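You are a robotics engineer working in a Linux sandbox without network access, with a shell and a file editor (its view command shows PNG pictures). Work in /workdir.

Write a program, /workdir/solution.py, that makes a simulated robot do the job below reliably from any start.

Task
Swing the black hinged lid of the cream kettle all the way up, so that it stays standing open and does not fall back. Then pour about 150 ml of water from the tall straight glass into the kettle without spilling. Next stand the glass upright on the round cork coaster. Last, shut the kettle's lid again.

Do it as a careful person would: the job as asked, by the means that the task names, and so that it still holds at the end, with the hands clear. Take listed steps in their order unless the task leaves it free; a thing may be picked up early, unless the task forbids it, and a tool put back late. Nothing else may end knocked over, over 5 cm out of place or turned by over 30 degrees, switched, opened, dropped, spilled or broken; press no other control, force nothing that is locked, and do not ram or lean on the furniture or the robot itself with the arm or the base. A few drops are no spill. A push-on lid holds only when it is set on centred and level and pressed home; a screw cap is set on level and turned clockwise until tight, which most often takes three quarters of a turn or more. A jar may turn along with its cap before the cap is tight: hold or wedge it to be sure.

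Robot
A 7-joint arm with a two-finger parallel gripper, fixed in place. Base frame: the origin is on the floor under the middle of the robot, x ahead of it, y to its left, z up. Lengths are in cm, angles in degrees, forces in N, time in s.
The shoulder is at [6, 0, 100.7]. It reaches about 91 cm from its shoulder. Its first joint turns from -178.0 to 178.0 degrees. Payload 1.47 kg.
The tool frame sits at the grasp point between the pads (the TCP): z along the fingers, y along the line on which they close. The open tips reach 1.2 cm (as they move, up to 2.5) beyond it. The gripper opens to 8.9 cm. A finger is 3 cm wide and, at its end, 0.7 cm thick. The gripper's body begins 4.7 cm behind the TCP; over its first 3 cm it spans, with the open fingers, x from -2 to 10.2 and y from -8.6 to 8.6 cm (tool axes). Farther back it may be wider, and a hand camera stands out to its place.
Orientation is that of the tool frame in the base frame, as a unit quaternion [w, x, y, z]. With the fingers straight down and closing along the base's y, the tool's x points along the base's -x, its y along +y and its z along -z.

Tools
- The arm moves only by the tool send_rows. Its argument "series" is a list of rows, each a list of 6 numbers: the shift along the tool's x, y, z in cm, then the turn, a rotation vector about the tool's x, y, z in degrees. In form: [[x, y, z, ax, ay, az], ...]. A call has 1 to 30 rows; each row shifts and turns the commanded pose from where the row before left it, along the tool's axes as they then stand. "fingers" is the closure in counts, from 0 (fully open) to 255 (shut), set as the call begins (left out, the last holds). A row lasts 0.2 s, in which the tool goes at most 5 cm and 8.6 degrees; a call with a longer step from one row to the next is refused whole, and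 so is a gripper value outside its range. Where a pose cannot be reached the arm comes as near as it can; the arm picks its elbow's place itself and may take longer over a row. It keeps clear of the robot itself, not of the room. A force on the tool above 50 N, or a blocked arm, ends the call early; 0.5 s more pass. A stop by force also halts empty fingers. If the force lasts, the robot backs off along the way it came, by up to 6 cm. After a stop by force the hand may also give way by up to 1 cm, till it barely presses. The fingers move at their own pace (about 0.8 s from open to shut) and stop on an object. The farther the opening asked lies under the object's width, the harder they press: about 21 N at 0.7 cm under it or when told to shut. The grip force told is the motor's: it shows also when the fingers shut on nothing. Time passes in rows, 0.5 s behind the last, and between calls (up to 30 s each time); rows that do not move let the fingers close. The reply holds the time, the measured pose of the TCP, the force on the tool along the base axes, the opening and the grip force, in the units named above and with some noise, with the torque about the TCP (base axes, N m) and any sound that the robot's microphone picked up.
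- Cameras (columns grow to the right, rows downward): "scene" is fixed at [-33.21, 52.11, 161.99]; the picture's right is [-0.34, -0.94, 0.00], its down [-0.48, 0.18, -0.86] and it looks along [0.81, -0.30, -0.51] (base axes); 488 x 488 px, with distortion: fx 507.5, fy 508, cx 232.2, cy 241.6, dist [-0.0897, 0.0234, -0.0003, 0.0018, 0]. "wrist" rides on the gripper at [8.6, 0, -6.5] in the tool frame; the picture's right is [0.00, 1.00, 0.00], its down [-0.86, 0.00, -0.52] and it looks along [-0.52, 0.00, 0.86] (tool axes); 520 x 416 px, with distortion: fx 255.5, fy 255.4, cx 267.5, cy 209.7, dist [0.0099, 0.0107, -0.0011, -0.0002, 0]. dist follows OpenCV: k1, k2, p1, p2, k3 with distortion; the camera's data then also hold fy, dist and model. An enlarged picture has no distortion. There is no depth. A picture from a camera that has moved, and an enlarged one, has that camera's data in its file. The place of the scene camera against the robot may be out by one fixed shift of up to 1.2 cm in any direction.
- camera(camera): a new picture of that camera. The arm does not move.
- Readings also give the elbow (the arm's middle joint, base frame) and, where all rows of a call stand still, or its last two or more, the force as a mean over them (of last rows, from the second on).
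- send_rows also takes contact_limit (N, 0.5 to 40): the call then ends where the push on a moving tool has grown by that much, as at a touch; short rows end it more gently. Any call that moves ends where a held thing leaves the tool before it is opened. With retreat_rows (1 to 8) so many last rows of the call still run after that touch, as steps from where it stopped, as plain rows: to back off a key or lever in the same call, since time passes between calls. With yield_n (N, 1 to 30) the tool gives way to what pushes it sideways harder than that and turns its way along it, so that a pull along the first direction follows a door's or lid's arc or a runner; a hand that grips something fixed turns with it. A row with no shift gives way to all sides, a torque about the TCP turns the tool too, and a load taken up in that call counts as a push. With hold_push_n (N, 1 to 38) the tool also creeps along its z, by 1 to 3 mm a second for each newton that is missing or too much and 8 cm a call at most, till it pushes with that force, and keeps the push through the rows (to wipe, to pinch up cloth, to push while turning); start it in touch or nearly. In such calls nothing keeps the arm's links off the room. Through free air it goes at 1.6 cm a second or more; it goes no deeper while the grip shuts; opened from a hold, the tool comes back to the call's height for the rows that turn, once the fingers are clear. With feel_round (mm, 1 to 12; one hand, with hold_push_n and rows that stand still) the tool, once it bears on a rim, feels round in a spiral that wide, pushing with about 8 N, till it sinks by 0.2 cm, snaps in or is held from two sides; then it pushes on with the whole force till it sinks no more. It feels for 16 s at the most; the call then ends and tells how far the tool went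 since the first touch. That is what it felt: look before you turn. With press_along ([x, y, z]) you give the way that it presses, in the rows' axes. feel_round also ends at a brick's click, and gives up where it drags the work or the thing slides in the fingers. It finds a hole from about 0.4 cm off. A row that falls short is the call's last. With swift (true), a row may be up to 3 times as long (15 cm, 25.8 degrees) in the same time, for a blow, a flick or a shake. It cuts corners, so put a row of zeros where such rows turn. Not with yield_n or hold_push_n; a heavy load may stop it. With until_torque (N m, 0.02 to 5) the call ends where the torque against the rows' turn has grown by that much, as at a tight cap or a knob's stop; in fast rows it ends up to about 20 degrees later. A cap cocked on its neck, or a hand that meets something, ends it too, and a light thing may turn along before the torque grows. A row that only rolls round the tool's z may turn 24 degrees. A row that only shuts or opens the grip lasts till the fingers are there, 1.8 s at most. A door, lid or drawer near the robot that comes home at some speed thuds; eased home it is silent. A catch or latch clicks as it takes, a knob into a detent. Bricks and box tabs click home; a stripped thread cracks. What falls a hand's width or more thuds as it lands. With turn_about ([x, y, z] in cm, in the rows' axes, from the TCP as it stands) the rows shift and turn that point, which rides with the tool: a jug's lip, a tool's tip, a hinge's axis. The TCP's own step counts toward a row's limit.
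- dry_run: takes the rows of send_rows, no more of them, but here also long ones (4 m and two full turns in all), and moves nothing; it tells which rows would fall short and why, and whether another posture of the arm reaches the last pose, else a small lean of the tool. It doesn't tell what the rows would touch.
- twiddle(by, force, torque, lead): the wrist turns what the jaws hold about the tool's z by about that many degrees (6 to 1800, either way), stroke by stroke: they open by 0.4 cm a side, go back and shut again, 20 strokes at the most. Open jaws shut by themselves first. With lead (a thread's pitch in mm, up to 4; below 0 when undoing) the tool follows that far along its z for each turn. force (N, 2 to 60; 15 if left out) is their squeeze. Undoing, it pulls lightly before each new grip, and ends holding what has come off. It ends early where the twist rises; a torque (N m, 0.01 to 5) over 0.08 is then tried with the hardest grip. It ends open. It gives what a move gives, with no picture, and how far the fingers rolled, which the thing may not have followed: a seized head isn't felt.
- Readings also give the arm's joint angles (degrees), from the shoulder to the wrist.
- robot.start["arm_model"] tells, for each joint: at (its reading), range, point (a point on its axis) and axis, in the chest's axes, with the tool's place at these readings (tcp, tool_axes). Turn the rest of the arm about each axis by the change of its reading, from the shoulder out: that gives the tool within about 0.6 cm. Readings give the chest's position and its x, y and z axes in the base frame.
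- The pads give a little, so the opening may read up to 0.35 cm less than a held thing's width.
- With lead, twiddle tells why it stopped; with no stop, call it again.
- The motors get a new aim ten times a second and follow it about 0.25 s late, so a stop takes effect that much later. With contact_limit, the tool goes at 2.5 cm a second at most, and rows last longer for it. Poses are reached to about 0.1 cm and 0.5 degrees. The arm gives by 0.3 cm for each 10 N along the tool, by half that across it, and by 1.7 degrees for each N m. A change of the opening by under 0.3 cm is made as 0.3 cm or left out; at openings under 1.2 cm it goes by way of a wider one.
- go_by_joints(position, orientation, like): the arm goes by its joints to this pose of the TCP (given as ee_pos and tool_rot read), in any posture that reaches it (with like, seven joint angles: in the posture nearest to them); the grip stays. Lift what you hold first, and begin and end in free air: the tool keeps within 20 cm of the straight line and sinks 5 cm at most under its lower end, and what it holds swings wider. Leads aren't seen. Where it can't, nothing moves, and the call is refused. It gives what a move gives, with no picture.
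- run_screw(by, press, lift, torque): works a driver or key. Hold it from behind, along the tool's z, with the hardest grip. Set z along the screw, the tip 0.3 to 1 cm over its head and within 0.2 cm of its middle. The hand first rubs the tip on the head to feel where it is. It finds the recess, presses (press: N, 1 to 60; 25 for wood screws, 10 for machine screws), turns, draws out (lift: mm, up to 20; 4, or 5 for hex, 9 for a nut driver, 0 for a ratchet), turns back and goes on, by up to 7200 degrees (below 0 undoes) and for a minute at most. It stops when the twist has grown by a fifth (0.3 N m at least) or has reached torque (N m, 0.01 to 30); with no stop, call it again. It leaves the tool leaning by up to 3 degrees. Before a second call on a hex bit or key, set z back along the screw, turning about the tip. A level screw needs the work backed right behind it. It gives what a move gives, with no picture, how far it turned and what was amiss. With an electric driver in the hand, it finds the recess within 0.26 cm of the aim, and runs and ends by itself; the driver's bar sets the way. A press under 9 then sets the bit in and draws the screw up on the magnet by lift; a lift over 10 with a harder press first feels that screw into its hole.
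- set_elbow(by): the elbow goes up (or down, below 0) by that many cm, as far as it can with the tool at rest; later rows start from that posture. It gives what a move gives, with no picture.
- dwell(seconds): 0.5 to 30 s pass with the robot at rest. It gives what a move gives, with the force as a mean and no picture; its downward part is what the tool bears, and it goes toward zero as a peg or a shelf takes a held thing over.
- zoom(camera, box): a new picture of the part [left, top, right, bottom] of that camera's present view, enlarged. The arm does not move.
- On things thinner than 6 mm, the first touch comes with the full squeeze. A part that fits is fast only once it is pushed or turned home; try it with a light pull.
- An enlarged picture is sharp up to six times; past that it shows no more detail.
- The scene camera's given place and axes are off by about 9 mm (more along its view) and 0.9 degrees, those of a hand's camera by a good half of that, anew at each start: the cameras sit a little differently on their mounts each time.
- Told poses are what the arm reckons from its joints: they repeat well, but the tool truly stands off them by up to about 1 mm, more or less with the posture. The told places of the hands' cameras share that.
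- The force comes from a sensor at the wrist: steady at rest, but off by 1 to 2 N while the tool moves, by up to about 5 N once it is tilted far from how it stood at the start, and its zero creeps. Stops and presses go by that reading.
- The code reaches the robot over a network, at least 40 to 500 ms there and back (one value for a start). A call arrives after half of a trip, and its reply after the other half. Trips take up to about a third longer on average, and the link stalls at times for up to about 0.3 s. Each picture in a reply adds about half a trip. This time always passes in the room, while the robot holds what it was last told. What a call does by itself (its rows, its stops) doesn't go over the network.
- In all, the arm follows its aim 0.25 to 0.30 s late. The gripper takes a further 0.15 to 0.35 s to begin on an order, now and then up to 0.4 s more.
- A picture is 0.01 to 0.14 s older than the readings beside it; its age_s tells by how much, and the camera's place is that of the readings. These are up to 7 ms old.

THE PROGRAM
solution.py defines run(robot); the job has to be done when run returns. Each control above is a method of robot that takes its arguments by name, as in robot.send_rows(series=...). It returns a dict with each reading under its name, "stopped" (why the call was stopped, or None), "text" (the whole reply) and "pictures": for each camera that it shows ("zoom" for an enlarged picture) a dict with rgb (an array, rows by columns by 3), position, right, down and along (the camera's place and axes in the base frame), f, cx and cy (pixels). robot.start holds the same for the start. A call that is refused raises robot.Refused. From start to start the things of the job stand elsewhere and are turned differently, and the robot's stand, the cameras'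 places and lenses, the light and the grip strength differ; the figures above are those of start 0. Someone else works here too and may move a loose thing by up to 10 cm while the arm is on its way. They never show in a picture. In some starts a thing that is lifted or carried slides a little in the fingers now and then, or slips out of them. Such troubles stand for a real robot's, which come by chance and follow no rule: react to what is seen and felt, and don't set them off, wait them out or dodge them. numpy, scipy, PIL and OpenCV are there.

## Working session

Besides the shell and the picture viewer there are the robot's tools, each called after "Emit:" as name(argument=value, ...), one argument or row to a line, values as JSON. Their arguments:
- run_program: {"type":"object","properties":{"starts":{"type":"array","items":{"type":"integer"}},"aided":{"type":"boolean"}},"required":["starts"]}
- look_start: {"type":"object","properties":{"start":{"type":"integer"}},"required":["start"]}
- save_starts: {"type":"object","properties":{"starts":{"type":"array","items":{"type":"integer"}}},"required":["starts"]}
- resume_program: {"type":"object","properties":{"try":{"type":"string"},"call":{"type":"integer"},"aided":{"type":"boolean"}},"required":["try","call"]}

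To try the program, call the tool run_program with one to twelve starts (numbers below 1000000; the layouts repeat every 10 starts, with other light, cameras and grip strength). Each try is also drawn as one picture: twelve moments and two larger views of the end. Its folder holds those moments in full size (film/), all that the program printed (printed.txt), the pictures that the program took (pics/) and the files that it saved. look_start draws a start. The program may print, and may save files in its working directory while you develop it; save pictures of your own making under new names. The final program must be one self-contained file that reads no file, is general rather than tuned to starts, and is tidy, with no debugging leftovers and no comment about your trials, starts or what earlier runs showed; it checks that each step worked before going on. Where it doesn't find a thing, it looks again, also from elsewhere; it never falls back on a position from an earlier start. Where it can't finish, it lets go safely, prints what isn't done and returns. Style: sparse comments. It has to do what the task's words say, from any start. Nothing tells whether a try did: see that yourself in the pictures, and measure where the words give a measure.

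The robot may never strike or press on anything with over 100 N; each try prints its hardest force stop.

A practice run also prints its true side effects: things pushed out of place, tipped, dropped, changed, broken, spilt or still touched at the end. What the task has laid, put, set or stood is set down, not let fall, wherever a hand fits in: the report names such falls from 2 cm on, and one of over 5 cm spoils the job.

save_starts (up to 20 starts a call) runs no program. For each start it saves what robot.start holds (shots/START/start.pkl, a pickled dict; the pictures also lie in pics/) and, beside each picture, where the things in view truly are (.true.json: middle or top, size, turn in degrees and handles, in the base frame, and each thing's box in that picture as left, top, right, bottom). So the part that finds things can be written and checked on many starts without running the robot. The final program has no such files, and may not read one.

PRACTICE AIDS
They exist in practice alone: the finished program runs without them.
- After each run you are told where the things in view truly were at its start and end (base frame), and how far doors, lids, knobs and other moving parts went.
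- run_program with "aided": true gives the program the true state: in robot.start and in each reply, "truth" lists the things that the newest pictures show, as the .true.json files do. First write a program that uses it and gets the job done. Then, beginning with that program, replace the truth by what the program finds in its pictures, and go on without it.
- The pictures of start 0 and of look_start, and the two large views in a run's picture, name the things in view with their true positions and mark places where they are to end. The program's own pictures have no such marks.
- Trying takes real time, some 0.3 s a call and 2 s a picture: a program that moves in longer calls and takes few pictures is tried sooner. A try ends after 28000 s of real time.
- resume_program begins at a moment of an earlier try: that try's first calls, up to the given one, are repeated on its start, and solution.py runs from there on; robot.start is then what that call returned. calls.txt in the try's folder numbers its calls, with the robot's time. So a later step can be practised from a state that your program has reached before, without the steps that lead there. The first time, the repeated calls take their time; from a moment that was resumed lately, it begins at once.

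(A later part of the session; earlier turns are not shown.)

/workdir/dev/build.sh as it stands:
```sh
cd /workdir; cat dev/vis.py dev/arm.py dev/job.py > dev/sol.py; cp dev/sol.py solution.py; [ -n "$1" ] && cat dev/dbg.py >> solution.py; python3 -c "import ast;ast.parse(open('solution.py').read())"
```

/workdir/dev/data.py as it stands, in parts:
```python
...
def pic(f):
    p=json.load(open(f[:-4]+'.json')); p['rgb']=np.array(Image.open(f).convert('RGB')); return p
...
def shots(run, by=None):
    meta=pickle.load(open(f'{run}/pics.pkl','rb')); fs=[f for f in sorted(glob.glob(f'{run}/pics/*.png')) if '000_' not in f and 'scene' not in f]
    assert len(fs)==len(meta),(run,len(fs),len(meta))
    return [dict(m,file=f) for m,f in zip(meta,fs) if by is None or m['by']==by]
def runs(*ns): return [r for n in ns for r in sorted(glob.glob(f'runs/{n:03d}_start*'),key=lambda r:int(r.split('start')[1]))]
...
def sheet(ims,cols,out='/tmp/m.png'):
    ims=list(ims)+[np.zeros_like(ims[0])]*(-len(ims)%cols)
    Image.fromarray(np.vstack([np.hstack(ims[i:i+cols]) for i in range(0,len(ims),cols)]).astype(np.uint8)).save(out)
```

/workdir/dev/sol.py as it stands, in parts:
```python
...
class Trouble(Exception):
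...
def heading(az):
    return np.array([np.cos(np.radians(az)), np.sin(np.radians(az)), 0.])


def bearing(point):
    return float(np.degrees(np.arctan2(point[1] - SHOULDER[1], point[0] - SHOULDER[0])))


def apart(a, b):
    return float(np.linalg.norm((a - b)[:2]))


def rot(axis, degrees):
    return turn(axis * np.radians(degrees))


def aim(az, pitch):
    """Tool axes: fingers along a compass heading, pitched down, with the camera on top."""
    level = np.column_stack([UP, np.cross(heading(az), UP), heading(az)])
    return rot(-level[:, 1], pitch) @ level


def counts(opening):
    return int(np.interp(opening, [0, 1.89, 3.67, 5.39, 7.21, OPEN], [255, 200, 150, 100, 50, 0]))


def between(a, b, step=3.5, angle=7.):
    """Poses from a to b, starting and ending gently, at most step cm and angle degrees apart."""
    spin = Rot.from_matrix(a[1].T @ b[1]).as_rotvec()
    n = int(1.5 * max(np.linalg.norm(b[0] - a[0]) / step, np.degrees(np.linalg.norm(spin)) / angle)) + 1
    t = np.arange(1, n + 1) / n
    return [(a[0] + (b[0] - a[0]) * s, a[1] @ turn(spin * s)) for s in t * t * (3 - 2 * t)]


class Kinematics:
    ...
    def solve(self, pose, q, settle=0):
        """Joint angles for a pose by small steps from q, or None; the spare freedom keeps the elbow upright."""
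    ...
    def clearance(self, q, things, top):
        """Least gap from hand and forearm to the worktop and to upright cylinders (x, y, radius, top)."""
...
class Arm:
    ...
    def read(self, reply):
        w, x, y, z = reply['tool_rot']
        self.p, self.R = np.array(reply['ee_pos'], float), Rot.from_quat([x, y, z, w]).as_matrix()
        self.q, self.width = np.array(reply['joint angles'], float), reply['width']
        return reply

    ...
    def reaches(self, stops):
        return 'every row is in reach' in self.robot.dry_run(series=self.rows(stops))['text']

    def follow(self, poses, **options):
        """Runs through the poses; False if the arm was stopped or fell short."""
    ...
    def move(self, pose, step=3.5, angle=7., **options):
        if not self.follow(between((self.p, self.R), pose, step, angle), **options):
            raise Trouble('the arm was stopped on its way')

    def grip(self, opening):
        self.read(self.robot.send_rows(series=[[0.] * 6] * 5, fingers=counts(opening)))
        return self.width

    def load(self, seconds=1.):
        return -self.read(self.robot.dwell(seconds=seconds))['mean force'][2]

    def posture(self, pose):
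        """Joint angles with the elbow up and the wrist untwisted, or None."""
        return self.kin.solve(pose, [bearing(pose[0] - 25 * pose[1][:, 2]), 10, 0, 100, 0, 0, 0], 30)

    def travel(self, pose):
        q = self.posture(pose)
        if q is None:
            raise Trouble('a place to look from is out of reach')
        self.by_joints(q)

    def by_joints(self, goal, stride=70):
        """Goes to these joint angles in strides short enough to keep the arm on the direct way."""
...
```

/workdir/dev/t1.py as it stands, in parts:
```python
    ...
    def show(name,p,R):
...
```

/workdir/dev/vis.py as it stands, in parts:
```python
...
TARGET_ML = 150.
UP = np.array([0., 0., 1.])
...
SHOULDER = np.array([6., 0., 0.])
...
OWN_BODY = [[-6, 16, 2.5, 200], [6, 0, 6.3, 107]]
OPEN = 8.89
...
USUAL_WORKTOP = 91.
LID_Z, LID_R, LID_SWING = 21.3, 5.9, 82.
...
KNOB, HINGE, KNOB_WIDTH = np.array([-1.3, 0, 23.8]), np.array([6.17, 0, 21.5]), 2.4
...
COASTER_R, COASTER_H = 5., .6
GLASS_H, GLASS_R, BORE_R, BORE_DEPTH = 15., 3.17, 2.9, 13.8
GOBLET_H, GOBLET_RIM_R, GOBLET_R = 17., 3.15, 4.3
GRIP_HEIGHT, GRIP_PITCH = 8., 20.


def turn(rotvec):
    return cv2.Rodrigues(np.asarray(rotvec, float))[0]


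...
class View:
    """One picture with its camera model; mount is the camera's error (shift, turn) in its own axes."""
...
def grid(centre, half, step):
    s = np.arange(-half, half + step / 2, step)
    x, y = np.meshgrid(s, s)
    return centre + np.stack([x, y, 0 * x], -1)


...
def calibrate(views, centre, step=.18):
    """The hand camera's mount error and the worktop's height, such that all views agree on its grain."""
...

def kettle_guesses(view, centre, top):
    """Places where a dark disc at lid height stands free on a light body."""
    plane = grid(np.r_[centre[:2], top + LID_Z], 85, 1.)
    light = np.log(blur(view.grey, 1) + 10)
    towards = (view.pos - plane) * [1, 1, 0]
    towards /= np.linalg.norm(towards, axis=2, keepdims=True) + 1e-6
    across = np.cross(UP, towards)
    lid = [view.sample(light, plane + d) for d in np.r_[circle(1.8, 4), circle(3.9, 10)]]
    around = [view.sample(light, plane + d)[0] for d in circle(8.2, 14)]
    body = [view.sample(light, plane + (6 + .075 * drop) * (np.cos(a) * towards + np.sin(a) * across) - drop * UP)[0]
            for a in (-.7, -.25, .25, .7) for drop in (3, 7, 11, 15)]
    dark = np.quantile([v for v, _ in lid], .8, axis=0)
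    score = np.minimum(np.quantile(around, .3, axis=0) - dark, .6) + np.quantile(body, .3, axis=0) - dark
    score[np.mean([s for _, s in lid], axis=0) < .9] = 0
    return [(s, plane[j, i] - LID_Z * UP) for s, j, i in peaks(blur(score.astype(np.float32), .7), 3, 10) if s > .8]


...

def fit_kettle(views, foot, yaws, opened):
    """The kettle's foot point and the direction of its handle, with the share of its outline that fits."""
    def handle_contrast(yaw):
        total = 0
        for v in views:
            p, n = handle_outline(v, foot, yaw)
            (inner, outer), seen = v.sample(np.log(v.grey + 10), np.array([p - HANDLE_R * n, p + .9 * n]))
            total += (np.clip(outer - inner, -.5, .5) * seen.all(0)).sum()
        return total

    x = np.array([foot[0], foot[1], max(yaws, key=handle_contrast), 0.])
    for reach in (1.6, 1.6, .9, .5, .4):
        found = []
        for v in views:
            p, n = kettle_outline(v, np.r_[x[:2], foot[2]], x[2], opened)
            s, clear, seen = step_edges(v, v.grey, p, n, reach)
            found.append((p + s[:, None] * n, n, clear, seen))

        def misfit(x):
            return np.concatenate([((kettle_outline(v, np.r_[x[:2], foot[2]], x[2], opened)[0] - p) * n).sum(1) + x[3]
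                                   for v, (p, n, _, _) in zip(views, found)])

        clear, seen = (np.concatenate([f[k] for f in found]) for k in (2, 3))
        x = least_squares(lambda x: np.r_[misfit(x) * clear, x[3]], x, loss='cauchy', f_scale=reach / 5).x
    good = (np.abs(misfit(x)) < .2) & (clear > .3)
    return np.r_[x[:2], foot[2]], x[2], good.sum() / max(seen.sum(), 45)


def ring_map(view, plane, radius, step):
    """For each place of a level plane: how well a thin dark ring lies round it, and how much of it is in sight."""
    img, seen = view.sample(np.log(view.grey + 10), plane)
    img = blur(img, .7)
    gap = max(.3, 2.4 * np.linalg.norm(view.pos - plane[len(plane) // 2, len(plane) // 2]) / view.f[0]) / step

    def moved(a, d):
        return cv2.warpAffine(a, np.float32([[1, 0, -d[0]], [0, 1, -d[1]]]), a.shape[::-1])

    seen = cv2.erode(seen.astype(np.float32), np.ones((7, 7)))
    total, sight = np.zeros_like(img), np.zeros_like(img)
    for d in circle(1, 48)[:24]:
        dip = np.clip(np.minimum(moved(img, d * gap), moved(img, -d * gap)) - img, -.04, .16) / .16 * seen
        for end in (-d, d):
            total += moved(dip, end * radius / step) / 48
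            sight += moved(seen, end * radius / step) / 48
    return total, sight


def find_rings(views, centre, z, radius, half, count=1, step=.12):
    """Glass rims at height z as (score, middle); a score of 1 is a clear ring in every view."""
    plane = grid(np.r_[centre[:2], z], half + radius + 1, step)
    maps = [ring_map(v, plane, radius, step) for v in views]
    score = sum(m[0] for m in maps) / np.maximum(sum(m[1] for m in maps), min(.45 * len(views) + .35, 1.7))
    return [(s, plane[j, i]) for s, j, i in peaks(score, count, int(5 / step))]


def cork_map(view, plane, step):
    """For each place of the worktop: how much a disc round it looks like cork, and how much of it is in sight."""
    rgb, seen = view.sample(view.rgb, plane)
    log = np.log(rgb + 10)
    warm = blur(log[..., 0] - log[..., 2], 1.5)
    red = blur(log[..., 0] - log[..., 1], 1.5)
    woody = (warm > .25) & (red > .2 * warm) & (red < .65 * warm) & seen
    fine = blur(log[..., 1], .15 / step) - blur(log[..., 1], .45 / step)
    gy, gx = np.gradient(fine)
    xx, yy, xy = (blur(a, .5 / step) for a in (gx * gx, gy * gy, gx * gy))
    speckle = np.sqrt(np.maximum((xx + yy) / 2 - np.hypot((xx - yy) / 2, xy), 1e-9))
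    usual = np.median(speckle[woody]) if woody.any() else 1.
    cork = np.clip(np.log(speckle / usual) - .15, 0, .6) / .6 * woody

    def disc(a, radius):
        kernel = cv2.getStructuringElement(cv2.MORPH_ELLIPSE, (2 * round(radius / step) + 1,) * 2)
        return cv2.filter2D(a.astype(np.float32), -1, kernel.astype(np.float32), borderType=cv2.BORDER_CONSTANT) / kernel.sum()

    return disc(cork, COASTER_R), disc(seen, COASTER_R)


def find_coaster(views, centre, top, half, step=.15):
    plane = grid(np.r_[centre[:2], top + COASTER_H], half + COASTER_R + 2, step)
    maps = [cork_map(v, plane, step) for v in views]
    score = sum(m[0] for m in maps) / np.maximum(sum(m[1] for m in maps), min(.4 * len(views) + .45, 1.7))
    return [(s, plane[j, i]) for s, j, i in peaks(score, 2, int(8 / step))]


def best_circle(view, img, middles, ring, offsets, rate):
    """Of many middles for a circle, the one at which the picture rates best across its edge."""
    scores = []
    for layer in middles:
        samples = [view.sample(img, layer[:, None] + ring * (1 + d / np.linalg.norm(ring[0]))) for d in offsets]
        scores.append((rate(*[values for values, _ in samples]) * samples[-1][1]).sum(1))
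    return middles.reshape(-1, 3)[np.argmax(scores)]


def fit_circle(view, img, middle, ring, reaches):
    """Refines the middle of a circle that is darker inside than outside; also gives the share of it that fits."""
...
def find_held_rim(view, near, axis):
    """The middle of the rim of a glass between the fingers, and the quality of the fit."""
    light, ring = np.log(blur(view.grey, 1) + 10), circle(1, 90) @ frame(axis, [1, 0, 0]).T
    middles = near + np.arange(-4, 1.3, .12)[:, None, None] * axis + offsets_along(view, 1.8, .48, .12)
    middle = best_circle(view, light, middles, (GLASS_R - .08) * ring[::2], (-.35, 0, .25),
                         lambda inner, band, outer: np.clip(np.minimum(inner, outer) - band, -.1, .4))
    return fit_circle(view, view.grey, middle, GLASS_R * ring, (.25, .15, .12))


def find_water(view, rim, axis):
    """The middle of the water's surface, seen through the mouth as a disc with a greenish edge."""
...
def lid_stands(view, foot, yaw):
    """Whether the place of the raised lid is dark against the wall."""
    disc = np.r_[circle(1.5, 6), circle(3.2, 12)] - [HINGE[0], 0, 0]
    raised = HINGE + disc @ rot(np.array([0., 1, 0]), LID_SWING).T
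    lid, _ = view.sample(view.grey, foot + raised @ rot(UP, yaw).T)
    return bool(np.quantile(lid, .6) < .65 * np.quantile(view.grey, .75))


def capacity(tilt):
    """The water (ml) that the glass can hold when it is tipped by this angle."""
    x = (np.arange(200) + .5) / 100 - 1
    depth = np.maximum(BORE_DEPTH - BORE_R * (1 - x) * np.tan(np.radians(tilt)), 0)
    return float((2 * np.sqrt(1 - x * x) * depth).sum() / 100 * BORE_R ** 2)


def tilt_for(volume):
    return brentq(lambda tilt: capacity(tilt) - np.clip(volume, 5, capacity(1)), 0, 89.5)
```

```bash
cd /workdir; python3 - <<'E'
s=open('dev/vis.py').read()
s=s.replace('''def fit_kettle(views, foot, yaws, opened):
    """The kettle's foot point and the direction of its handle, with the share of its outline that fits."""
''','''def fit_outline(views, foot, yaws, opened):
''')
s=s.replace('''def ring_map(''','''def fit_kettle(views, foot, yaws):
    """The kettle's foot point and the direction of its handle, with the share of its outline that fits."""
    return max((fit_outline(views, foot, yaws, opened) for opened in (False, True)), key=lambda fit: fit[2])


def ring_map(''')
s=s.replace('''    """The middle of the rim of a glass between the fingers, and the quality of the fit."""''','''    """The middle of the rim of a glass between the fingers."""''')
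s=s.replace("return fit_circle(view, view.grey, middle, GLASS_R * ring, (.25, .15, .12))","return fit_circle(view, view.grey, middle, GLASS_R * ring, (.25, .15, .12))[0]")
s=s.replace("GRIP_HEIGHT, GRIP_PITCH = 8., 20.\n","EMPTY_GLASS_N, ML_PER_N = 2.85, 102.\n\nGRIP_HEIGHT, GRIP_PITCH = 8., 20.\nLOW, HIGH = 12.5, 31.\nWATER_BOX = [130, 160, 410, 400]\n")
open('dev/vis.py','w').write(s)
E
cp dev/job.py dev/job_v1.py
cat > dev/job.py <<'E'


class Job:
    STEPS = ['open the lid', 'pour the water', 'stand the glass on the coaster', 'shut the lid']

    def __init__(self, robot):
        self.robot, self.arm = robot, Arm(robot)
        self.mount, self.top = np.zeros(6), USUAL_WORKTOP
        self.kettle = self.yaw = self.glass = self.coaster = self.goblet = None
        self.held = self.grasp_az = self.tare = self.to_keep = None
        self.done = 0

    def look(self):
        return View(self.robot.camera(camera='wrist')['pictures']['wrist'], self.mount, self.arm.width)

    def zoom(self, box):
        return View(self.robot.zoom(camera='wrist', box=box)['pictures']['zoom'], self.mount)

    def over(self, point, height):
        return np.r_[point[:2], self.top + height]

    def facing(self):
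        """The heading along the lid's hinge that leads away from the robot."""
        return self.yaw + 90 * np.sign(heading(self.yaw + 90) @ (self.kettle - SHOULDER))

    def by_kettle(self, to_handle, ahead, height):
        return self.kettle + to_handle * heading(self.yaw) + ahead * heading(self.facing()) + height * UP

    def station(self, height):
        """A pose in front of the kettle, with the wrist straight."""
        p = self.by_kettle(-6, -16, height)
        return p, aim(bearing(p), GRIP_PITCH)

    def things(self, glass=None):
        things = OWN_BODY + [[*self.kettle[:2], 7.6, self.top + 32], [*self.by_kettle(10, 0, 0)[:2], 3.5, self.top + 21]]
        return things + [[*p[:2], radius, self.top + height] for p, radius, height
                         in ((self.goblet, GOBLET_R, GOBLET_H), (glass, GLASS_R, GLASS_H)) if p is not None]

    # Finding things

    def spot_kettle(self):
        scene = View(self.robot.start['pictures']['scene'])
        hints = [bearing(p) for _, p in kettle_guesses(scene, SHOULDER, self.top) if 45 < apart(p, SHOULDER) < 85]
        yaws = np.arange(0, 360, 4) if self.yaw is None else self.yaw + np.arange(-45, 46, 3)
        for az in hints + [45, 0, 90, -45, -90]:
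            self.arm.travel((self.over(SHOULDER + 42 * heading(az), 41), aim(az, 40)))
            view = self.look()
            for _, guess in kettle_guesses(view, SHOULDER, self.top):
                foot, yaw, quality = fit_kettle([view], guess, yaws)
                if quality > .45 and apart(foot, SHOULDER) < 85:
                    self.kettle, self.yaw = foot, yaw
                    return
        raise Trouble('the kettle is nowhere to be seen')

    def survey(self):
        """Pictures of the worktop in front of the kettle, from several sides."""
        az, views = bearing(self.kettle), []
        for side, out, height, turned, pitch, roll in (
                (0, 43, 40, 0, 60, 0), (0, 43, 40, 0, 60, 65), (0, 43, 40, 0, 60, -65), (-16, 47, 35, 20, 35, 0),
                (20, 47, 35, -15, 35, 0), (0, 42, 31, 0, 28, 0), (0, 28, 36, 0, 55, 0)):
            pose = self.over(SHOULDER + out * heading(az + side), height), aim(az + turned, pitch) @ rot(UP, roll)
            q = self.arm.posture(pose)
            if q is not None and self.arm.kin.clearance(q, self.things(), self.top) > 2:
                self.arm.by_joints(q)
                views.append(self.look())
        return views

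    def get_bearings(self):
        self.spot_kettle()
        views = self.survey()
        mount, top, agree = calibrate(views, self.by_kettle(0, -20, 0))
        if agree < 40:
            raise Trouble('the pictures of the worktop do not agree')
        self.mount, self.top = mount, top
        foot, yaw, quality = fit_kettle(views, self.over(self.kettle, 0), self.yaw + np.arange(-15, 16, 3))
        if quality < .45:
            raise Trouble('the kettle cannot be made out')
        self.kettle, self.yaw = foot, yaw
        self.find_loose_things(views)

    def find_loose_things(self, views):
        middle = self.by_kettle(0, -25, 0)
        score, rim = find_rings(views, middle, self.top + GOBLET_H - .1, GOBLET_RIM_R, 32)
        self.goblet = self.over(rim, 0) if score > .35 else None
        self.coaster = self.see_coaster(views, middle, 32)
        self.glass = self.see_glass(views, middle, 32)

    def see_coaster(self, views, near, reach):
        score, middle = find_coaster(views, near, self.top, reach)
        return middle if score > .8 else None

    def see_glass(self, views, near, reach, least=.25):
        """The glass's foot point, on the worktop or on the coaster, or None."""
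        score, rim = find_rings(views, near, self.top + GLASS_H - .1, GLASS_R - .12, reach)
        base = 0
        if self.coaster is not None:
            raised = find_rings(views, self.coaster, self.top + COASTER_H + GLASS_H - .1, GLASS_R - .12, COASTER_R)
            if apart(raised[1], self.coaster) < COASTER_R and raised[0] > .7 * score:
                (score, rim), base = raised, COASTER_H
        return self.over(rim, base) if score > least else None

    def search(self, what):
        if getattr(self, what) is None:
            self.find_loose_things(self.survey())
        if getattr(self, what) is None:
            raise Trouble(f'the {what} is nowhere to be seen')
        return getattr(self, what)

    def check_kettle(self, view):
        foot, _, quality = fit_kettle([view], self.kettle, [self.yaw])
        if quality < .4 or apart(foot, self.kettle) > 1:
            raise Trouble('the kettle is not where it was')

    # The lid

    def knob_pose(self, angle, back=0.):
        """The hand's pose on the knob with the lid raised by this angle, or drawn back from there."""
        R = aim(self.facing(), 45)
        knob, hinge = (self.kettle + rot(UP, self.yaw) @ p for p in (KNOB, HINGE))
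        p = knob - UP - R @ [-1.5, 0, 2.45] + back * (UP - .6 * heading(self.facing()))
        swing = rot(heading(self.yaw + 90), angle)
        return hinge + swing @ (p - hinge), swing @ R

    def lid_is_up(self):
        self.arm.travel(self.station(HIGH - 1))
        view = self.look()
        self.check_kettle(view)
        return lid_stands(view, self.kettle, self.yaw)

    def swing_lid(self, start, end):
        arm, away = self.arm, -heading(self.facing())
        p, R = self.knob_pose(start, 6)
        q = arm.posture(self.knob_pose(0, 6))
        path = [] if q is None else arm.kin.path(q, [(p + 3 * UP + 6 * away, R)])
        if not path:
            raise Trouble('the lid is out of reach')
        arm.by_joints(path[-1])
        arm.move((p, R), fingers=counts(4))
        try:
            if start == 0:
                self.check_kettle(self.look())
            arm.move(self.knob_pose(start, 2.5))
            arm.move(self.knob_pose(start), .7, contact_limit=5)
            if abs(arm.grip(0) - KNOB_WIDTH) > .5:
                raise Trouble('the fingers missed the knob')
            if not arm.follow([self.knob_pose(start + (end - start) * s) for s in eased(30)], contact_limit=15):
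                raise Trouble('the lid did not swing all the way')
        finally:
            arm.grip(3.7)
            arm.move((arm.p - 5 * arm.R[:, 2], arm.R), 1.5)
            arm.move((arm.p + 5 * UP + 6 * away, arm.R), fingers=0)

    def open_lid(self):
        if not self.lid_is_up():
            self.swing_lid(0, LID_SWING)
            if not self.lid_is_up():
                raise Trouble('the lid does not stay open')

    def shut_lid(self):
        self.swing_lid(LID_SWING if self.lid_is_up() else 0, -1)
        if self.lid_is_up():
            raise Trouble('the lid does not shut')

    # Taking the glass

    def approach(self, foot, az):
        """Poses to look down on a glass, to wait in front of it, to hold it and to carry it."""
        p, R = foot + GRIP_HEIGHT * UP - .4 * heading(az), aim(az, GRIP_PITCH)
        return (p - 6 * heading(az) + 15 * UP, aim(az, 50)), (p - 9 * R[:, 2], R), (p, R), (self.over(p, LOW), R)

    def plan_grasp(self):
        """Headings to take the glass along, each with the joint angles to start from, the safest first."""
        kin, options = self.arm.kin, []
        for offset in range(-60, 61, 10):
            az, side = bearing(self.glass) + offset, np.clip(offset / 25, -1, 1)
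            hover, ready, grasp, lifted = self.approach(self.glass, az)
            q = kin.solve(ready, [bearing(ready[0] - 25 * heading(az)), 10, 0, 140, -70 * side, -60, 30 * side], 20)
            rise = [] if q is None else kin.path(q, [hover])
            if rise:
                way = rise + list(np.linspace(self.arm.q, rise[-1], 10))
                carry = kin.path(q, [grasp, lifted, self.station(LOW)])
                margin = min(kin.margin(way, self.things(self.glass), self.top), kin.margin(carry, self.things(), self.top))
                options.append((min(margin, 3) - abs(offset - 25) / 100, az, rise[-1]))
        return [option[1:] for option in sorted(options, key=lambda option: -option[0]) if option[0] > -1.5]

    def hover_over_glass(self):
        """Goes above the glass, following it if it stands elsewhere by now; returns the heading to take it along."""
        for _ in range(4):
            planned = self.search('glass')
            for az, q in self.plan_grasp()[:4]:
                self.arm.by_joints(q)
                if self.arm.reaches([*self.approach(planned, az)[1:], self.station(LOW)]):
                    break
            else:
                raise Trouble('the glass is out of reach')
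            self.glass = self.see_glass([self.look()], planned, 13, .5)
            if self.glass is not None and apart(self.glass, planned) < 2:
                return az
        raise Trouble('the glass is not where it was')

    def take_glass(self):
        arm = self.arm
        self.grasp_az = self.hover_over_glass()
        _, ready, grasp, lifted = self.approach(self.glass, self.grasp_az)
        arm.move(ready, fingers=0)
        nearer = self.see_glass([self.look()], self.glass, 3)
        if nearer is None or apart(nearer, self.glass) > 1.4:
            raise Trouble('the glass is not where it was')
        arm.move(grasp, 1, contact_limit=4)
        self.tare = arm.load()
        if abs(arm.grip(0) - 2 * GLASS_R) > .7:
            raise Trouble('the fingers missed the glass')
        self.held = arm.R.T @ (self.glass + GLASS_H * UP - arm.p) * [1, 0, 1], arm.R.T @ UP
        arm.move(lifted, .8)
        arm.move(self.station(LOW), 2, 4)

    def has_glass(self):
        return self.held is not None and abs(self.arm.width - 2 * GLASS_R) < .7

    def glass_in_hand(self):
        """The middle of the held glass's rim and the glass's axis."""
        return self.arm.p + self.arm.R @ self.held[0], self.arm.R @ self.held[1]

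    def check_grip(self):
        """Notes how the glass sits in the fingers; returns the water in it (ml), or None if that is unclear."""
        arm = self.arm
        arm.load(1.5)
        if not self.has_glass():
            raise Trouble('the glass slipped out of the fingers')
        near, axis = self.glass_in_hand()
        rim = find_held_rim(self.look(), near, axis)
        if np.linalg.norm(rim - near) > 4.5:
            raise Trouble('the glass cannot be made out between the fingers')
        water, quality = find_water(self.zoom(WATER_BOX), rim, axis)
        depth = np.linalg.norm(rim - water)
        if quality > .45 and np.linalg.norm(rim - water - depth * axis) > .35:
            axis = (rim - water) / depth
        self.held = arm.R.T @ (rim - arm.p) * [1, 0, 1], arm.R.T @ axis * [1, 0, 1]
        return np.pi * BORE_R ** 2 * (BORE_DEPTH - depth) if quality > .45 else None

    def glass_pose(self, rim, az, lean=np.eye(3)):
        """The hand's pose that puts the middle of the rim here, with the glass upright or turned by lean."""
        R = aim(az, GRIP_PITCH)
        R = lean @ turn(np.cross(R @ self.held[1], UP)) @ R
        return rim - R @ self.held[0], R

    # Pouring

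    def tipped(self, tilt, spare=0.):
        """The hand's pose with the lip over the kettle's mouth, as low as glass and fingers allow."""
        height = np.interp(tilt, [0, 20, 30, 40, 50, 60, 70, 80, 90], [17, 16, 13.2, 10.2, 8.5, 7.3, 6.5, 5.3, 4.3])
        lean = rot(heading(self.yaw + 90), tilt)
        lip = self.by_kettle(-2.8, -1, LID_Z + height + spare)
        return self.glass_pose(lip - GLASS_R * lean @ heading(self.yaw), self.facing(), lean)

    def check_fit_to_pour(self):
        rim, axis = self.glass_in_hand()
        if abs((rim - self.arm.p) @ axis - GLASS_H + GRIP_HEIGHT) > 1.5 or axis[2] < np.cos(np.radians(8)):
            raise Trouble('the glass has slid in the fingers')

    def tip_glass(self, water, tilt):
        """Tips the glass over the kettle, slowly once the water runs, and returns the tilt reached."""
        arm = self.arm
        self.check_fit_to_pour()
        view = self.look()
        self.check_kettle(view)
        if not lid_stands(view, self.kettle, self.yaw):
            raise Trouble('the lid is not open')
        arm.move(self.tipped(0, 1), 2)
        slow_from = min(tilt_for(water), tilt) - 6
        angles = np.r_[np.arange(2.5, slow_from, 2.5), np.arange(slow_from, tilt, .5), [tilt] * 15]
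        arm.follow([self.tipped(a, max(1 - a / 40, 0)) for a in angles])
        reached = np.degrees(np.arccos(min(self.glass_in_hand()[1][2], 1)))
        arm.follow([self.tipped(a, 2 - 2 * a / max(reached, 1)) for a in np.r_[np.arange(reached - 2.5, 0, -2.5), 0]])
        arm.move(self.station(HIGH), 2.5)
        return reached

    def pour(self):
        """The tilt decides how much stays in the glass; the level is read before and after."""
        arm = self.arm
        readings = [self.check_grip()]
        self.check_fit_to_pour()
        weighed = (arm.load() - self.tare - EMPTY_GLASS_N) * ML_PER_N
        arm.move(self.station(HIGH), 2.5)
        readings.append(self.check_grip())
        water = min([ml for ml in readings if ml is not None] or [weighed], key=lambda ml: abs(ml - weighed))
        if self.to_keep is None:
            self.to_keep = max(water - TARGET_ML, 5)
        clinging = 6
        for _ in range(4):
            if water < self.to_keep + 10:
                arm.move(self.station(LOW), 2.5)
                return
            held_back = capacity(self.tip_glass(water, tilt_for(self.to_keep - clinging)))
            seen = self.check_grip()
            water = min(water, held_back + 6 if seen is None else min(seen, held_back + 25))
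            clinging = np.clip(water - held_back, 4, 16) - 3
        raise Trouble('too little water runs out')

    # Setting the glass down

    def peek(self, az):
        """A pose from which the camera sees the coaster past the held glass."""
        return self.coaster - 8.9 * heading(az) + 15 * UP, aim(az, 50)

    def plan_placing(self):
        kin, options = self.arm.kin, []
        for offset in range(-60, 61, 10):
            az = bearing(self.coaster) + offset
            hover, ready, grasp, lifted = self.approach(self.coaster, az)
            stops = [lifted, self.peek(az), lifted, grasp, ready, hover]
            margin = kin.margin(kin.path(self.arm.q, stops), self.things(), self.top)
            options.append((min(margin, 3) - abs(offset - 25) / 100, az, stops))
        for margin, az, stops in sorted(options, key=lambda option: -option[0]):
            if margin > -1.5 and self.arm.reaches(stops):
                return az
        raise Trouble('the coaster is out of reach')

    def carry_to_coaster(self):
        """Brings the glass above the coaster, following it if it lies elsewhere by now; returns the hand's heading."""
        for _ in range(3):
            az, planned = self.plan_placing(), self.coaster
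            lifted = self.approach(planned, az)[3]
            self.arm.move(lifted, 2, 4)
            self.arm.move(self.peek(az), 2, 4)
            seen = self.see_coaster([self.look()], planned, 13)
            self.arm.move(lifted, 2, 4)
            if seen is None:
                break
            if apart(seen, planned) < 1.5:
                self.coaster = (seen + planned) / 2
                return az
            self.coaster = seen
        raise Trouble('the coaster is not where it was')

    def stand_glass(self, foot, az):
        """Lowers the glass until it stands; a touch that comes early counts only if it is felt twice."""
        arm = self.arm
        p, R = self.glass_pose(foot + GLASS_H * UP, az)
        arm.move((np.r_[p[:2], max(p[2] + 2, min(arm.p[2], self.top + LOW))], R), 2, 4)
        self.glass, self.grasp_az = foot, az
        for _ in range(5):
            start = arm.p[2]
            steps = np.arange(start - .25, min(p[2], start) - 2, -.25)
            touched = not arm.follow([(np.r_[p[:2], z], R) for z in steps], contact_limit=2.5)
            if not self.has_glass() or touched and (arm.p[2] < p[2] + .4 or start - arm.p[2] < .3):
                return
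        raise Trouble('the glass finds nothing to stand on')

    def back_off(self):
        """Opens the hand, draws it back and up; returns what the camera sees on the way."""
        arm, views = self.arm, []
        self.held = None
        if arm.p[2] < self.top + 20:
            arm.grip(OPEN)
            hover, ready, _, _ = self.approach(self.over(self.glass, 0), self.grasp_az)
            for pose, step in (((np.r_[ready[0][:2], max(ready[0][2], arm.p[2])], arm.R), 1.5), (hover, 3.5)):
                arm.follow(between((arm.p, arm.R), pose, step))
                views.append(self.look())
        return views

    def on_coaster(self):
        return self.glass is not None and self.coaster is not None and apart(self.glass, self.coaster) < 2.2

    def place_glass(self):
        az = self.carry_to_coaster()
        self.check_grip()
        self.stand_glass(self.coaster, az)
        views = self.back_off()
        self.glass = self.see_glass(views[1:], self.coaster, 8, .5)
        self.coaster = self.see_coaster(views, self.coaster, 8)
        if not self.on_coaster():
            raise Trouble('the glass does not stand on the coaster')

    # The whole job

    def work(self):
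        """Takes a fresh look at everything and does what is left to do."""
        self.get_bearings()
        if self.done < 2 or not self.on_coaster():
            self.done = min(self.done, 2)
            self.search('coaster')
            if self.done < 2:
                self.open_lid()
                self.done = 1
            self.take_glass()
            if self.done < 2:
                self.pour()
                self.done = 2
            self.place_glass()
        self.done = 3
        self.shut_lid()
        self.done = 4

    def let_go(self):
        """Stands a held glass back where it stood and brings the hand into free air."""
        if self.has_glass():
            if self.arm.p[2] > self.top + 20:
                self.arm.move(self.station(HIGH), 2.5)
                self.arm.move(self.station(LOW), 2.5)
            self.stand_glass(self.glass, self.grasp_az)
        self.back_off()


def run(robot):
    job = Job(robot)
    for _ in range(8):
        try:
            return job.work()
        except (Trouble, robot.Refused) as trouble:
            reason = trouble
        for _ in range(3):
            try:
                job.let_go()
                break
            except (Trouble, robot.Refused) as trouble:
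                reason = trouble
        else:
            break
    print(f"Not done: {', '.join(job.STEPS[job.done:])} ({reason})")
E
python3 - <<'E'
s=open('/workdir/dev/vis.py').read()
old=s[s.index('def find_rings'):s.index('def cork_map')]
new='''def find_rings(views, centre, z, radius, reach):
    """The clearest glass rim at height z as (score, middle); a score of 1 is a clear ring in every view."""
    step = .12 if reach > 15 else .08
    plane = grid(np.r_[centre[:2], z], reach + radius + 1, step)
    maps = [ring_map(v, plane, radius, step) for v in views]
    return best_place(plane, sum(m[0] for m in maps) / np.maximum(sum(m[1] for m in maps), min(.45 * len(views) + .35, 1.7)))


'''
s=s.replace(old,new)
old=s[s.index('def find_coaster'):s.index('def best_circle')]
new='''def find_coaster(views, centre, top, reach, step=.15):
    plane = grid(np.r_[centre[:2], top + COASTER_H], reach + COASTER_R + 2, step)
    maps = [cork_map(v, plane, step) for v in views]
    return best_place(plane, sum(m[0] for m in maps) / np.maximum(sum(m[1] for m in maps), min(.4 * len(views) + .45, 1.7)))


'''
s=s.replace(old,new)
s=s.replace('''def kettle_guesses(''','''def best_place(plane, score):
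    return score.max(), plane.reshape(-1, 3)[score.argmax()]


def kettle_guesses(''')
s=s.replace('find_rings','find_ring')
open('/workdir/dev/vis.py','w').write(s)
s=open('/workdir/dev/job.py').read().replace('find_rings','find_ring'); open('/workdir/dev/job.py','w').write(s)
s=open('/workdir/dev/arm.py').read()
s=s.replace('''def between(a, b''','''def eased(n):
    t = np.arange(1, n + 1) / n
    return t * t * (3 - 2 * t)


def between(a, b''')
s=s.replace('''    t = np.arange(1, n + 1) / n
    return [(a[0] + (b[0] - a[0]) * s, a[1] @ turn(spin * s)) for s in t * t * (3 - 2 * t)]''','''    return [(a[0] + (b[0] - a[0]) * s, a[1] @ turn(spin * s)) for s in eased(n)]''')
open('/workdir/dev/arm.py','w').write(s)
E
cat > dev/dbg.py <<'E'


# ---- dev only ----
import time as _time, sys as _sys, pickle as _pickle
np.set_printoptions(precision=2, suppress=True, linewidth=200)
_LOG, _PICS, _OUT = [], [], []
def _log(*a): _LOG.append(' '.join(f'{x:.2f}' if isinstance(x, (float, np.floating)) else str(x) for x in a))
def _wrap(owner, name, show):
    f = getattr(owner, name) if owner else globals()[name]
    def g(*a, **k):
        r = f(*a, **k)
        try: _log(f'[{name}]', *show(r, *a, **k))
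        except Exception as e: _log(name, 'LOGERR', e)
        return r
    setattr(owner, name, g) if owner else globals().__setitem__(name, g)
_wrap(None, 'calibrate', lambda r, *a, **k: r)
_wrap(None, 'fit_kettle', lambda r, *a, **k: (len(a[0]), *r))
_wrap(None, 'find_ring', lambda r, *a, **k: (len(a[0]), *r))
_wrap(None, 'find_coaster', lambda r, *a, **k: (len(a[0]), *r))
_wrap(None, 'lid_stands', lambda r, *a, **k: (r,))
_wrap(None, 'find_held_rim', lambda r, v, near, axis: (r - near,))
_wrap(None, 'find_water', lambda r, v, rim, axis: (r[0] - rim, r[1]))
_wrap(Arm, 'reaches', lambda r, *a: (r, '.'))
_wrap(Arm, 'grip', lambda r, *a: (float(a[1]), r, a[0].last['wrist_force'], a[0].last.get('heard', '')))
_wrap(Arm, 'load', lambda r, *a: (r,))
_wrap(Arm, 'by_joints', lambda r, s, q, *a: (q.round(), (s.q - q).round() if np.abs(s.q - q).max() > 3 else '', s.last['t'], s.last['stopped'] or ''))
_wrap(Arm, 'follow', lambda r, s, poses, **k: (r, len(poses), s.q.round(), 'err', s.p - poses[-1][0], s.last['t'], s.last['wrist_force'], s.last['wrist_torque'], s.width, (s.last['stopped'] or '')[:90], s.last.get('heard', '')))
def _cg(r, s):
    _OUT.append('?' if r is None else f'{r:.0f}')
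    return r, s.held[0], s.held[1]
_wrap(Job, 'check_grip', _cg)
_wrap(Job, 'tip_glass', lambda r, s, w, t: (float(t), r, 'cap', capacity(r)))
_read = Arm.read
def _r(s, reply):
    s.last = reply
    if reply.get('heard'): _OUT.append(f"<{reply['heard']}>")
    return _read(s, reply)
Arm.read = _r
def _pic(name):
    f = getattr(Job, name)
    def g(s, *a):
        v = f(s, *a)
        _PICS.append(dict(by=_sys._getframe(1).f_code.co_name, box=a, p=s.arm.p, R=s.arm.R, width=None if a else s.arm.width, mount=s.mount, top=s.top, held=s.held, kettle=s.kettle, yaw=s.yaw, glass=s.glass, coaster=s.coaster))
        _log('PIC', len(_PICS), _PICS[-1]['by'])
        return v
    setattr(Job, name, g)
_pic('look'); _pic('zoom')
def _ti(s, *a):
    Exception.__init__(s, *a); _log('TROUBLE', *a); _OUT.append(f'!{a[0]}!')
Trouble.__init__ = _ti
_run = run
def run(robot):
    try:
        _run(robot)
    finally:
        open('log.txt', 'w').write('\n'.join(_LOG))
        _pickle.dump(_PICS, open('pics.pkl', 'wb'))
        print(' '.join(_OUT))
E
sh dev/build.sh dbg; python3 -m pyflakes dev/sol.py 2>&1 | head
```

```text
python3.13: No module named pyflakes
```

Emit:
run_program(
  starts=[10,14,16],
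)

```text
start 10: the program ran to its end; ended at 202 s after 98 calls; force stops 0; side effects: none; picture: runs/011_start10/film.png
truly, at the start (base frame, cm): kettle lid middle [54.0, 44.8, 112.5], turned to -0.0 degrees (shut 0.0, open 82.0); tall glass middle [36.7, 38.4, 98.5], turned 17.0 degrees; kettle middle [56.0, 42.7, 102.4], turned -45.0 degrees; coaster top [22.8, 31.3, 91.6], turned 143.0 degrees; sponge middle [44.4, 11.9, 92.6]; used goblet middle [56.1, 21.4, 99.5], turned -135.0 degrees
truly, at the end (base frame, cm): kettle lid middle [54.0, 44.8, 112.5], turned to -0.0 degrees (shut 0.0, open 82.0); tall glass middle [22.8, 31.3, 99.1], turned 38.0 degrees; kettle middle [55.9, 42.8, 102.4], turned -44.0 degrees; kettle switch middle [50.9, 34.2, 94.8], turned to 0.0 degrees (shut 0.0, open 14.0); used goblet middle [56.1, 21.4, 99.5], turned -135.0 degrees; kettle base middle [53.7, 45.0, 92.1], turned -45.0 degrees; coaster middle [22.8, 31.3, 91.3], turned 143.0 degrees; kettle base plug middle [59.3, 66.3, 110.0], turned -45.0 degrees; sponge middle [44.4, 11.9, 92.6]; kettle base cord middle [58.3, 62.0, 95.6]; top sink unit drawer middle [45.6, 28.8, 77.9], slid to 0.0 (shut 0.0, open 47.5)
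truly, parts that move: kettle lid turns from 0 (shut) to 82 (open) degrees: -0 at the start, -0 to 81.9 on the way, -0 at the end; kettle switch turns from 0 (shut) to 14 (open) degrees: 0 at the start, 0 to 0 on the way, 0 at the end; top sink unit drawer slides from 0 (shut) to 475 (open) mm: 0 at the start, 0 to 0 on the way, 0 at the end; second sink unit drawer slides from 0 (shut) to 475 (open) mm: 0 at the start, 0 to 0 on the way, 0 at the end; tap spout turns from 0 (shut) to 60 (open) degrees: 0 at the start, 0 to 0 on the way, 0 at the end
213 214 ? ? <click>

start 14: the program ran to its end; ended at 197 s after 94 calls; force stops 0; side effects: none; picture: runs/011_start14/film.png
truly, at the start (base frame, cm): kettle lid middle [6.5, 64.9, 112.5], turned to -0.0 degrees (shut 0.0, open 82.0); tall glass middle [-1.1, 42.6, 98.5], turned 94.0 degrees; kettle middle [9.3, 64.8, 102.4], turned 0.0 degrees; coaster top [9.8, 44.7, 91.6], turned 84.0 degrees; sponge middle [23.0, 34.8, 92.6]
truly, at the end (base frame, cm): kettle lid middle [6.5, 64.8, 112.5], turned to -0.0 degrees (shut 0.0, open 82.0); tall glass middle [9.8, 43.9, 99.1], turned 70.0 degrees; kettle middle [9.3, 64.8, 102.4], turned 0.0 degrees; kettle switch middle [11.7, 55.1, 94.8], turned to 0.0 degrees (shut 0.0, open 14.0); coaster middle [9.8, 44.7, 91.3], turned 84.0 degrees; used goblet middle [24.5, 49.8, 99.5], turned -90.0 degrees; kettle base middle [6.2, 64.8, 92.1], turned 0.0 degrees; kettle base plug middle [-5.0, 83.8, 110.0], turned 0.0 degrees; sponge middle [23.0, 34.8, 92.6]; kettle base cord middle [-2.6, 80.1, 95.6]
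truly, parts that move: kettle lid turns from 0 (shut) to 82 (open) degrees: -0 at the start, -0 to 81.8 on the way, -0 at the end; kettle switch turns from 0 (shut) to 14 (open) degrees: 0 at the start, 0 to 0 on the way, 0 at the end; tap spout turns from 0 (shut) to 60 (open) degrees: 0 at the start, 0 to 0 on the way, 0 at the end
220 216 ? 42 <click>

start 16: the program ran to its end; ended at 180 s after 97 calls; force stops 0; side effects: none; picture: runs/011_start16/film.png
truly, at the start (base frame, cm): kettle lid middle [54.0, 51.8, 112.5], turned to -0.0 degrees (shut 0.0, open 82.0); tall glass middle [31.3, 50.6, 98.5], turned 134.0 degrees; kettle middle [56.0, 49.8, 102.4], turned -45.0 degrees; coaster top [35.1, 37.0, 91.6], turned 82.0 degrees
truly, at the end (base frame, cm): kettle lid middle [54.0, 51.8, 112.5], turned to -0.0 degrees (shut 0.0, open 82.0); tall glass middle [35.1, 37.0, 99.1], turned 132.0 degrees; kettle middle [56.0, 49.8, 102.4], turned -45.0 degrees; kettle switch middle [50.9, 41.3, 94.8], turned to 0.0 degrees (shut 0.0, open 14.0); coaster middle [35.1, 37.0, 91.3], turned 82.0 degrees; used goblet middle [56.1, 28.5, 99.5], turned -135.0 degrees; kettle base middle [53.7, 52.0, 92.1], turned -45.0 degrees; kettle base plug middle [59.3, 73.4, 110.0], turned -45.0 degrees; sponge middle [44.4, 19.0, 92.6]; kettle base cord middle [58.3, 69.0, 95.6]
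truly, parts that move: kettle lid turns from 0 (shut) to 82 (open) degrees: -0 at the start, -0 to 81.8 on the way, -0 at the end; kettle switch turns from 0 (shut) to 14 (open) degrees: 0 at the start, 0 to 0 on the way, 0 at the end
229 229 85 81 <click>
```

```bash
cd /workdir; for r in runs/011_start*; do echo $r; grep -E 'find_held|find_water|check_grip|tip_glass|\[load|find_coaster|TROUBLE' $r/log.txt | cut -c1-130; done; python3 - <<'E'
import sys; sys.path.insert(0,'dev')
from data import *
import cv2
ims=[]
for r in runs(11):
    for m in shots(r,'check_grip'):
        if m['box']: ims.append(cv2.resize(pic(m['file'])['rgb'],(392,336),interpolation=cv2.INTER_AREA))
sheet(ims,4)
E
```

```text
runs/011_start10
[find_coaster] 7 0.97 [22.87 31.35 91.59]
[load] 0.45
[load] 5.23
PIC 14 check_grip
[find_held_rim] [-0.14 -0.04  0.05]
PIC 15 check_grip
[find_water] [ 0.1   0.06 -5.74] 0.78
[check_grip] 212.92 [ 6.75 -0.   -2.09] [ 0.94 -0.   -0.34]
[load] 5.27
[load] 5.30
PIC 16 check_grip
[find_held_rim] [ 0.03 -0.03 -0.01]
PIC 17 check_grip
[find_water] [-0.01  0.09 -5.69] 0.60
[check_grip] 214.20 [ 6.74  0.   -2.1 ] [ 0.94  0.   -0.34]
PIC 18 tip_glass
[tip_glass] 80.46 80.53 cap 56.36
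[load] 3.81
PIC 19 check_grip
[find_held_rim] [ 0.05 -0.04  0.  ]
PIC 20 check_grip
[find_water] [  0.05   0.08 -11.16] 0.38
[check_grip] None [ 6.74  0.   -2.1 ] [ 0.94  0.   -0.34]
[find_coaster] 1 0.83 [22.97 31.   91.59]
[load] 4.13
PIC 22 check_grip
[find_held_rim] [-0.05  0.22  0.07]
PIC 23 check_grip
[find_water] [ 0.06  1.13 -3.89] 0.18
[check_grip] None [ 6.88 -0.   -1.91] [ 0.94 -0.   -0.34]
[find_coaster] 2 0.84 [22.62 30.28 91.59]
runs/011_start14
[find_coaster] 6 1.00 [ 9.71 44.7  91.59]
[load] -2.08
[load] 3.56
PIC 13 check_grip
[find_held_rim] [-0.07 -0.01 -0.04]
PIC 14 check_grip
[find_water] [ 0.04  0.05 -5.48] 0.76
[check_grip] 219.81 [ 6.69 -0.   -2.06] [ 0.94 -0.   -0.34]
[load] 3.57
[load] 3.24
PIC 15 check_grip
[find_held_rim] [ 0.02 -0.09  0.05]
PIC 16 check_grip
[find_water] [-0.09  0.12 -5.62] 0.76
[check_grip] 216.17 [ 6.7   0.   -2.16] [ 0.94  0.   -0.34]
PIC 17 tip_glass
[tip_glass] 79.66 79.72 cap 63.22
[load] 2.10
PIC 18 check_grip
[find_held_rim] [-0.02  0.03 -0.02]
PIC 19 check_grip
[find_water] [ -0.04  -0.03 -10.6 ] 0.33
[check_grip] None [ 6.69 -0.   -2.13] [ 0.94 -0.   -0.34]
[find_coaster] 1 0.95 [ 9.66 44.5  91.59]
[load] 1.52
PIC 21 check_grip
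[find_held_rim] [-0.11  0.12 -0.02]
PIC 22 check_grip
[find_water] [ -0.16   0.62 -12.18] 0.47
[check_grip] 42.49 [ 6.72 -0.   -1.99] [ 0.92  0.   -0.39]
[find_coaster] 2 0.86 [10.13 44.   91.59]
runs/011_start16
[find_coaster] 7 0.96 [34.95 36.77 91.66]
[load] -0.73
[load] 4.21
PIC 14 check_grip
[find_held_rim] [-0.04 -0.08  0.03]
PIC 15 check_grip
[find_water] [-0.06 -0.05 -5.15] 0.77
[check_grip] 228.52 [ 6.68  0.   -2.09] [ 0.94 -0.   -0.34]
[load] 4.20
[load] 4.33
PIC 16 check_grip
[find_held_rim] [-0.01  0.   -0.02]
PIC 17 check_grip
[find_water] [-0.08 -0.07 -5.12] 0.70
[check_grip] 229.43 [ 6.66 -0.   -2.09] [ 0.94  0.   -0.34]
PIC 18 tip_glass
[tip_glass] 78.67 78.72 cap 72.06
[load] 3.18
PIC 19 check_grip
[find_held_rim] [ 0.    0.02 -0.02]
PIC 20 check_grip
[find_water] [ -0.03  -0.09 -10.59] 0.56
[check_grip] 84.67 [ 6.65 -0.   -2.07] [ 0.94  0.   -0.34]
[find_coaster] 1 0.89 [35.05 37.32 91.66]
[load] 2.98
PIC 22 check_grip
[find_held_rim] [-0.02  0.    0.01]
PIC 23 check_grip
[find_water] [ -0.05  -0.03 -10.73] 0.94
[check_grip] 81.20 [ 6.66 -0.   -2.07] [ 0.94 -0.   -0.34]
[find_coaster] 2 0.85 [34.85 36.15 91.66]
```

View /tmp/m.png

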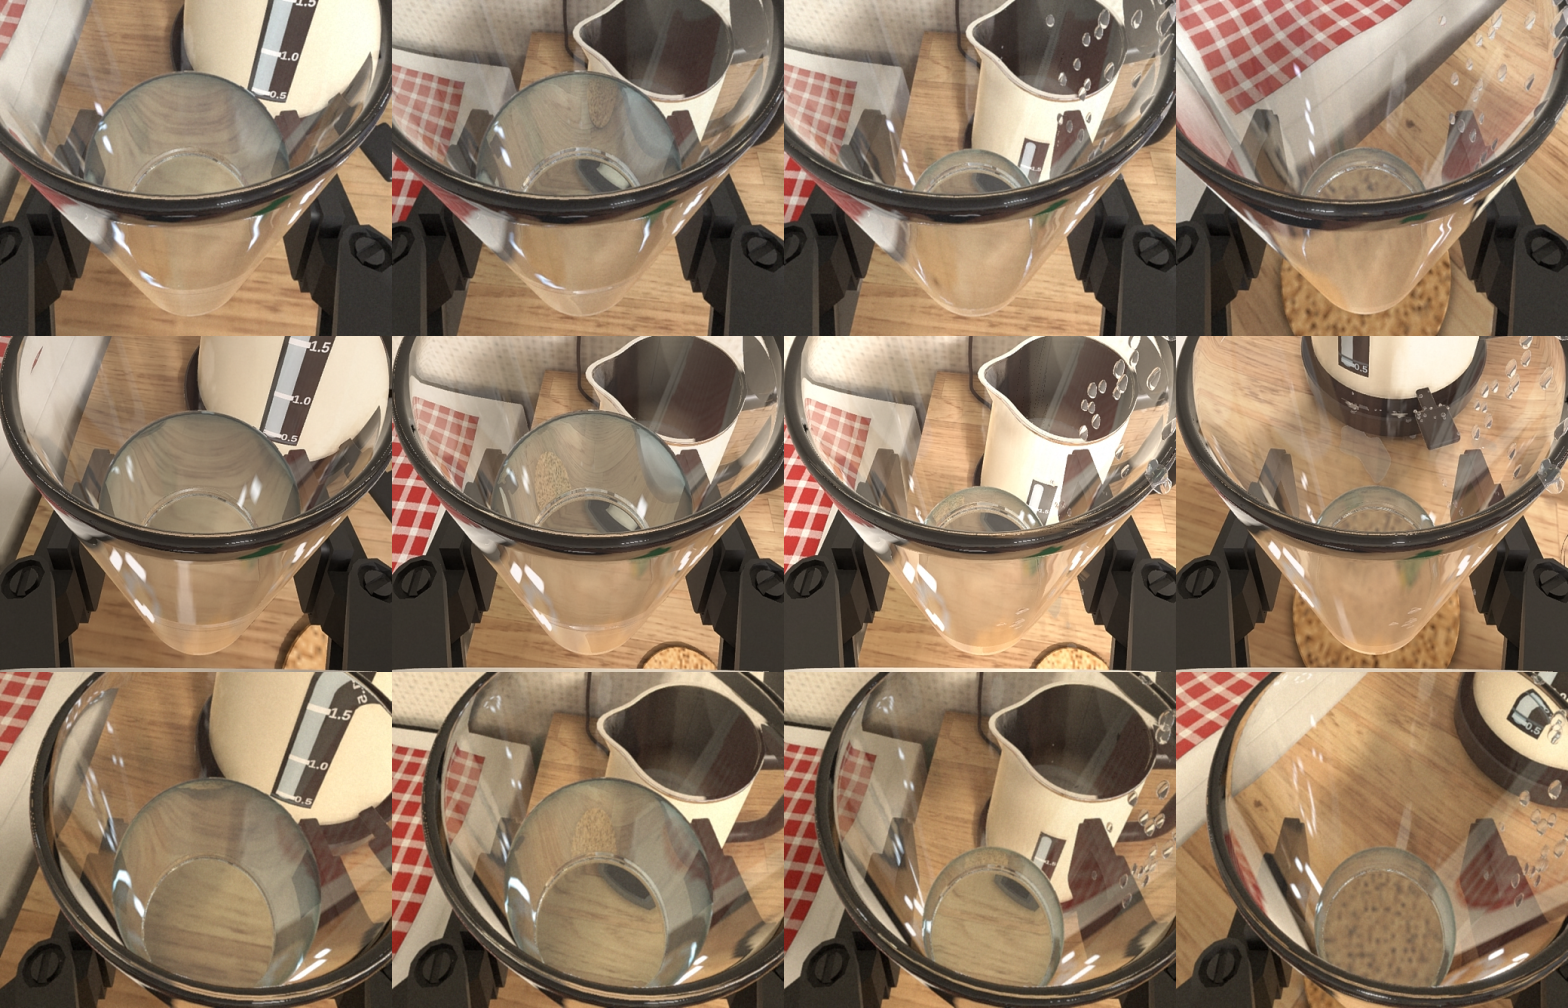

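```bash
cd /workdir; python3 - <<'E'
import sys; sys.path.insert(0,'dev')
from data import *
ims=[]
for r in runs(11):
    for m in shots(r,'carry_to_coaster')+shots(r,'back_off'): ims.append(pic(m['file'])['rgb'])
sheet(ims,3)
E
```

```text
(no output)
```

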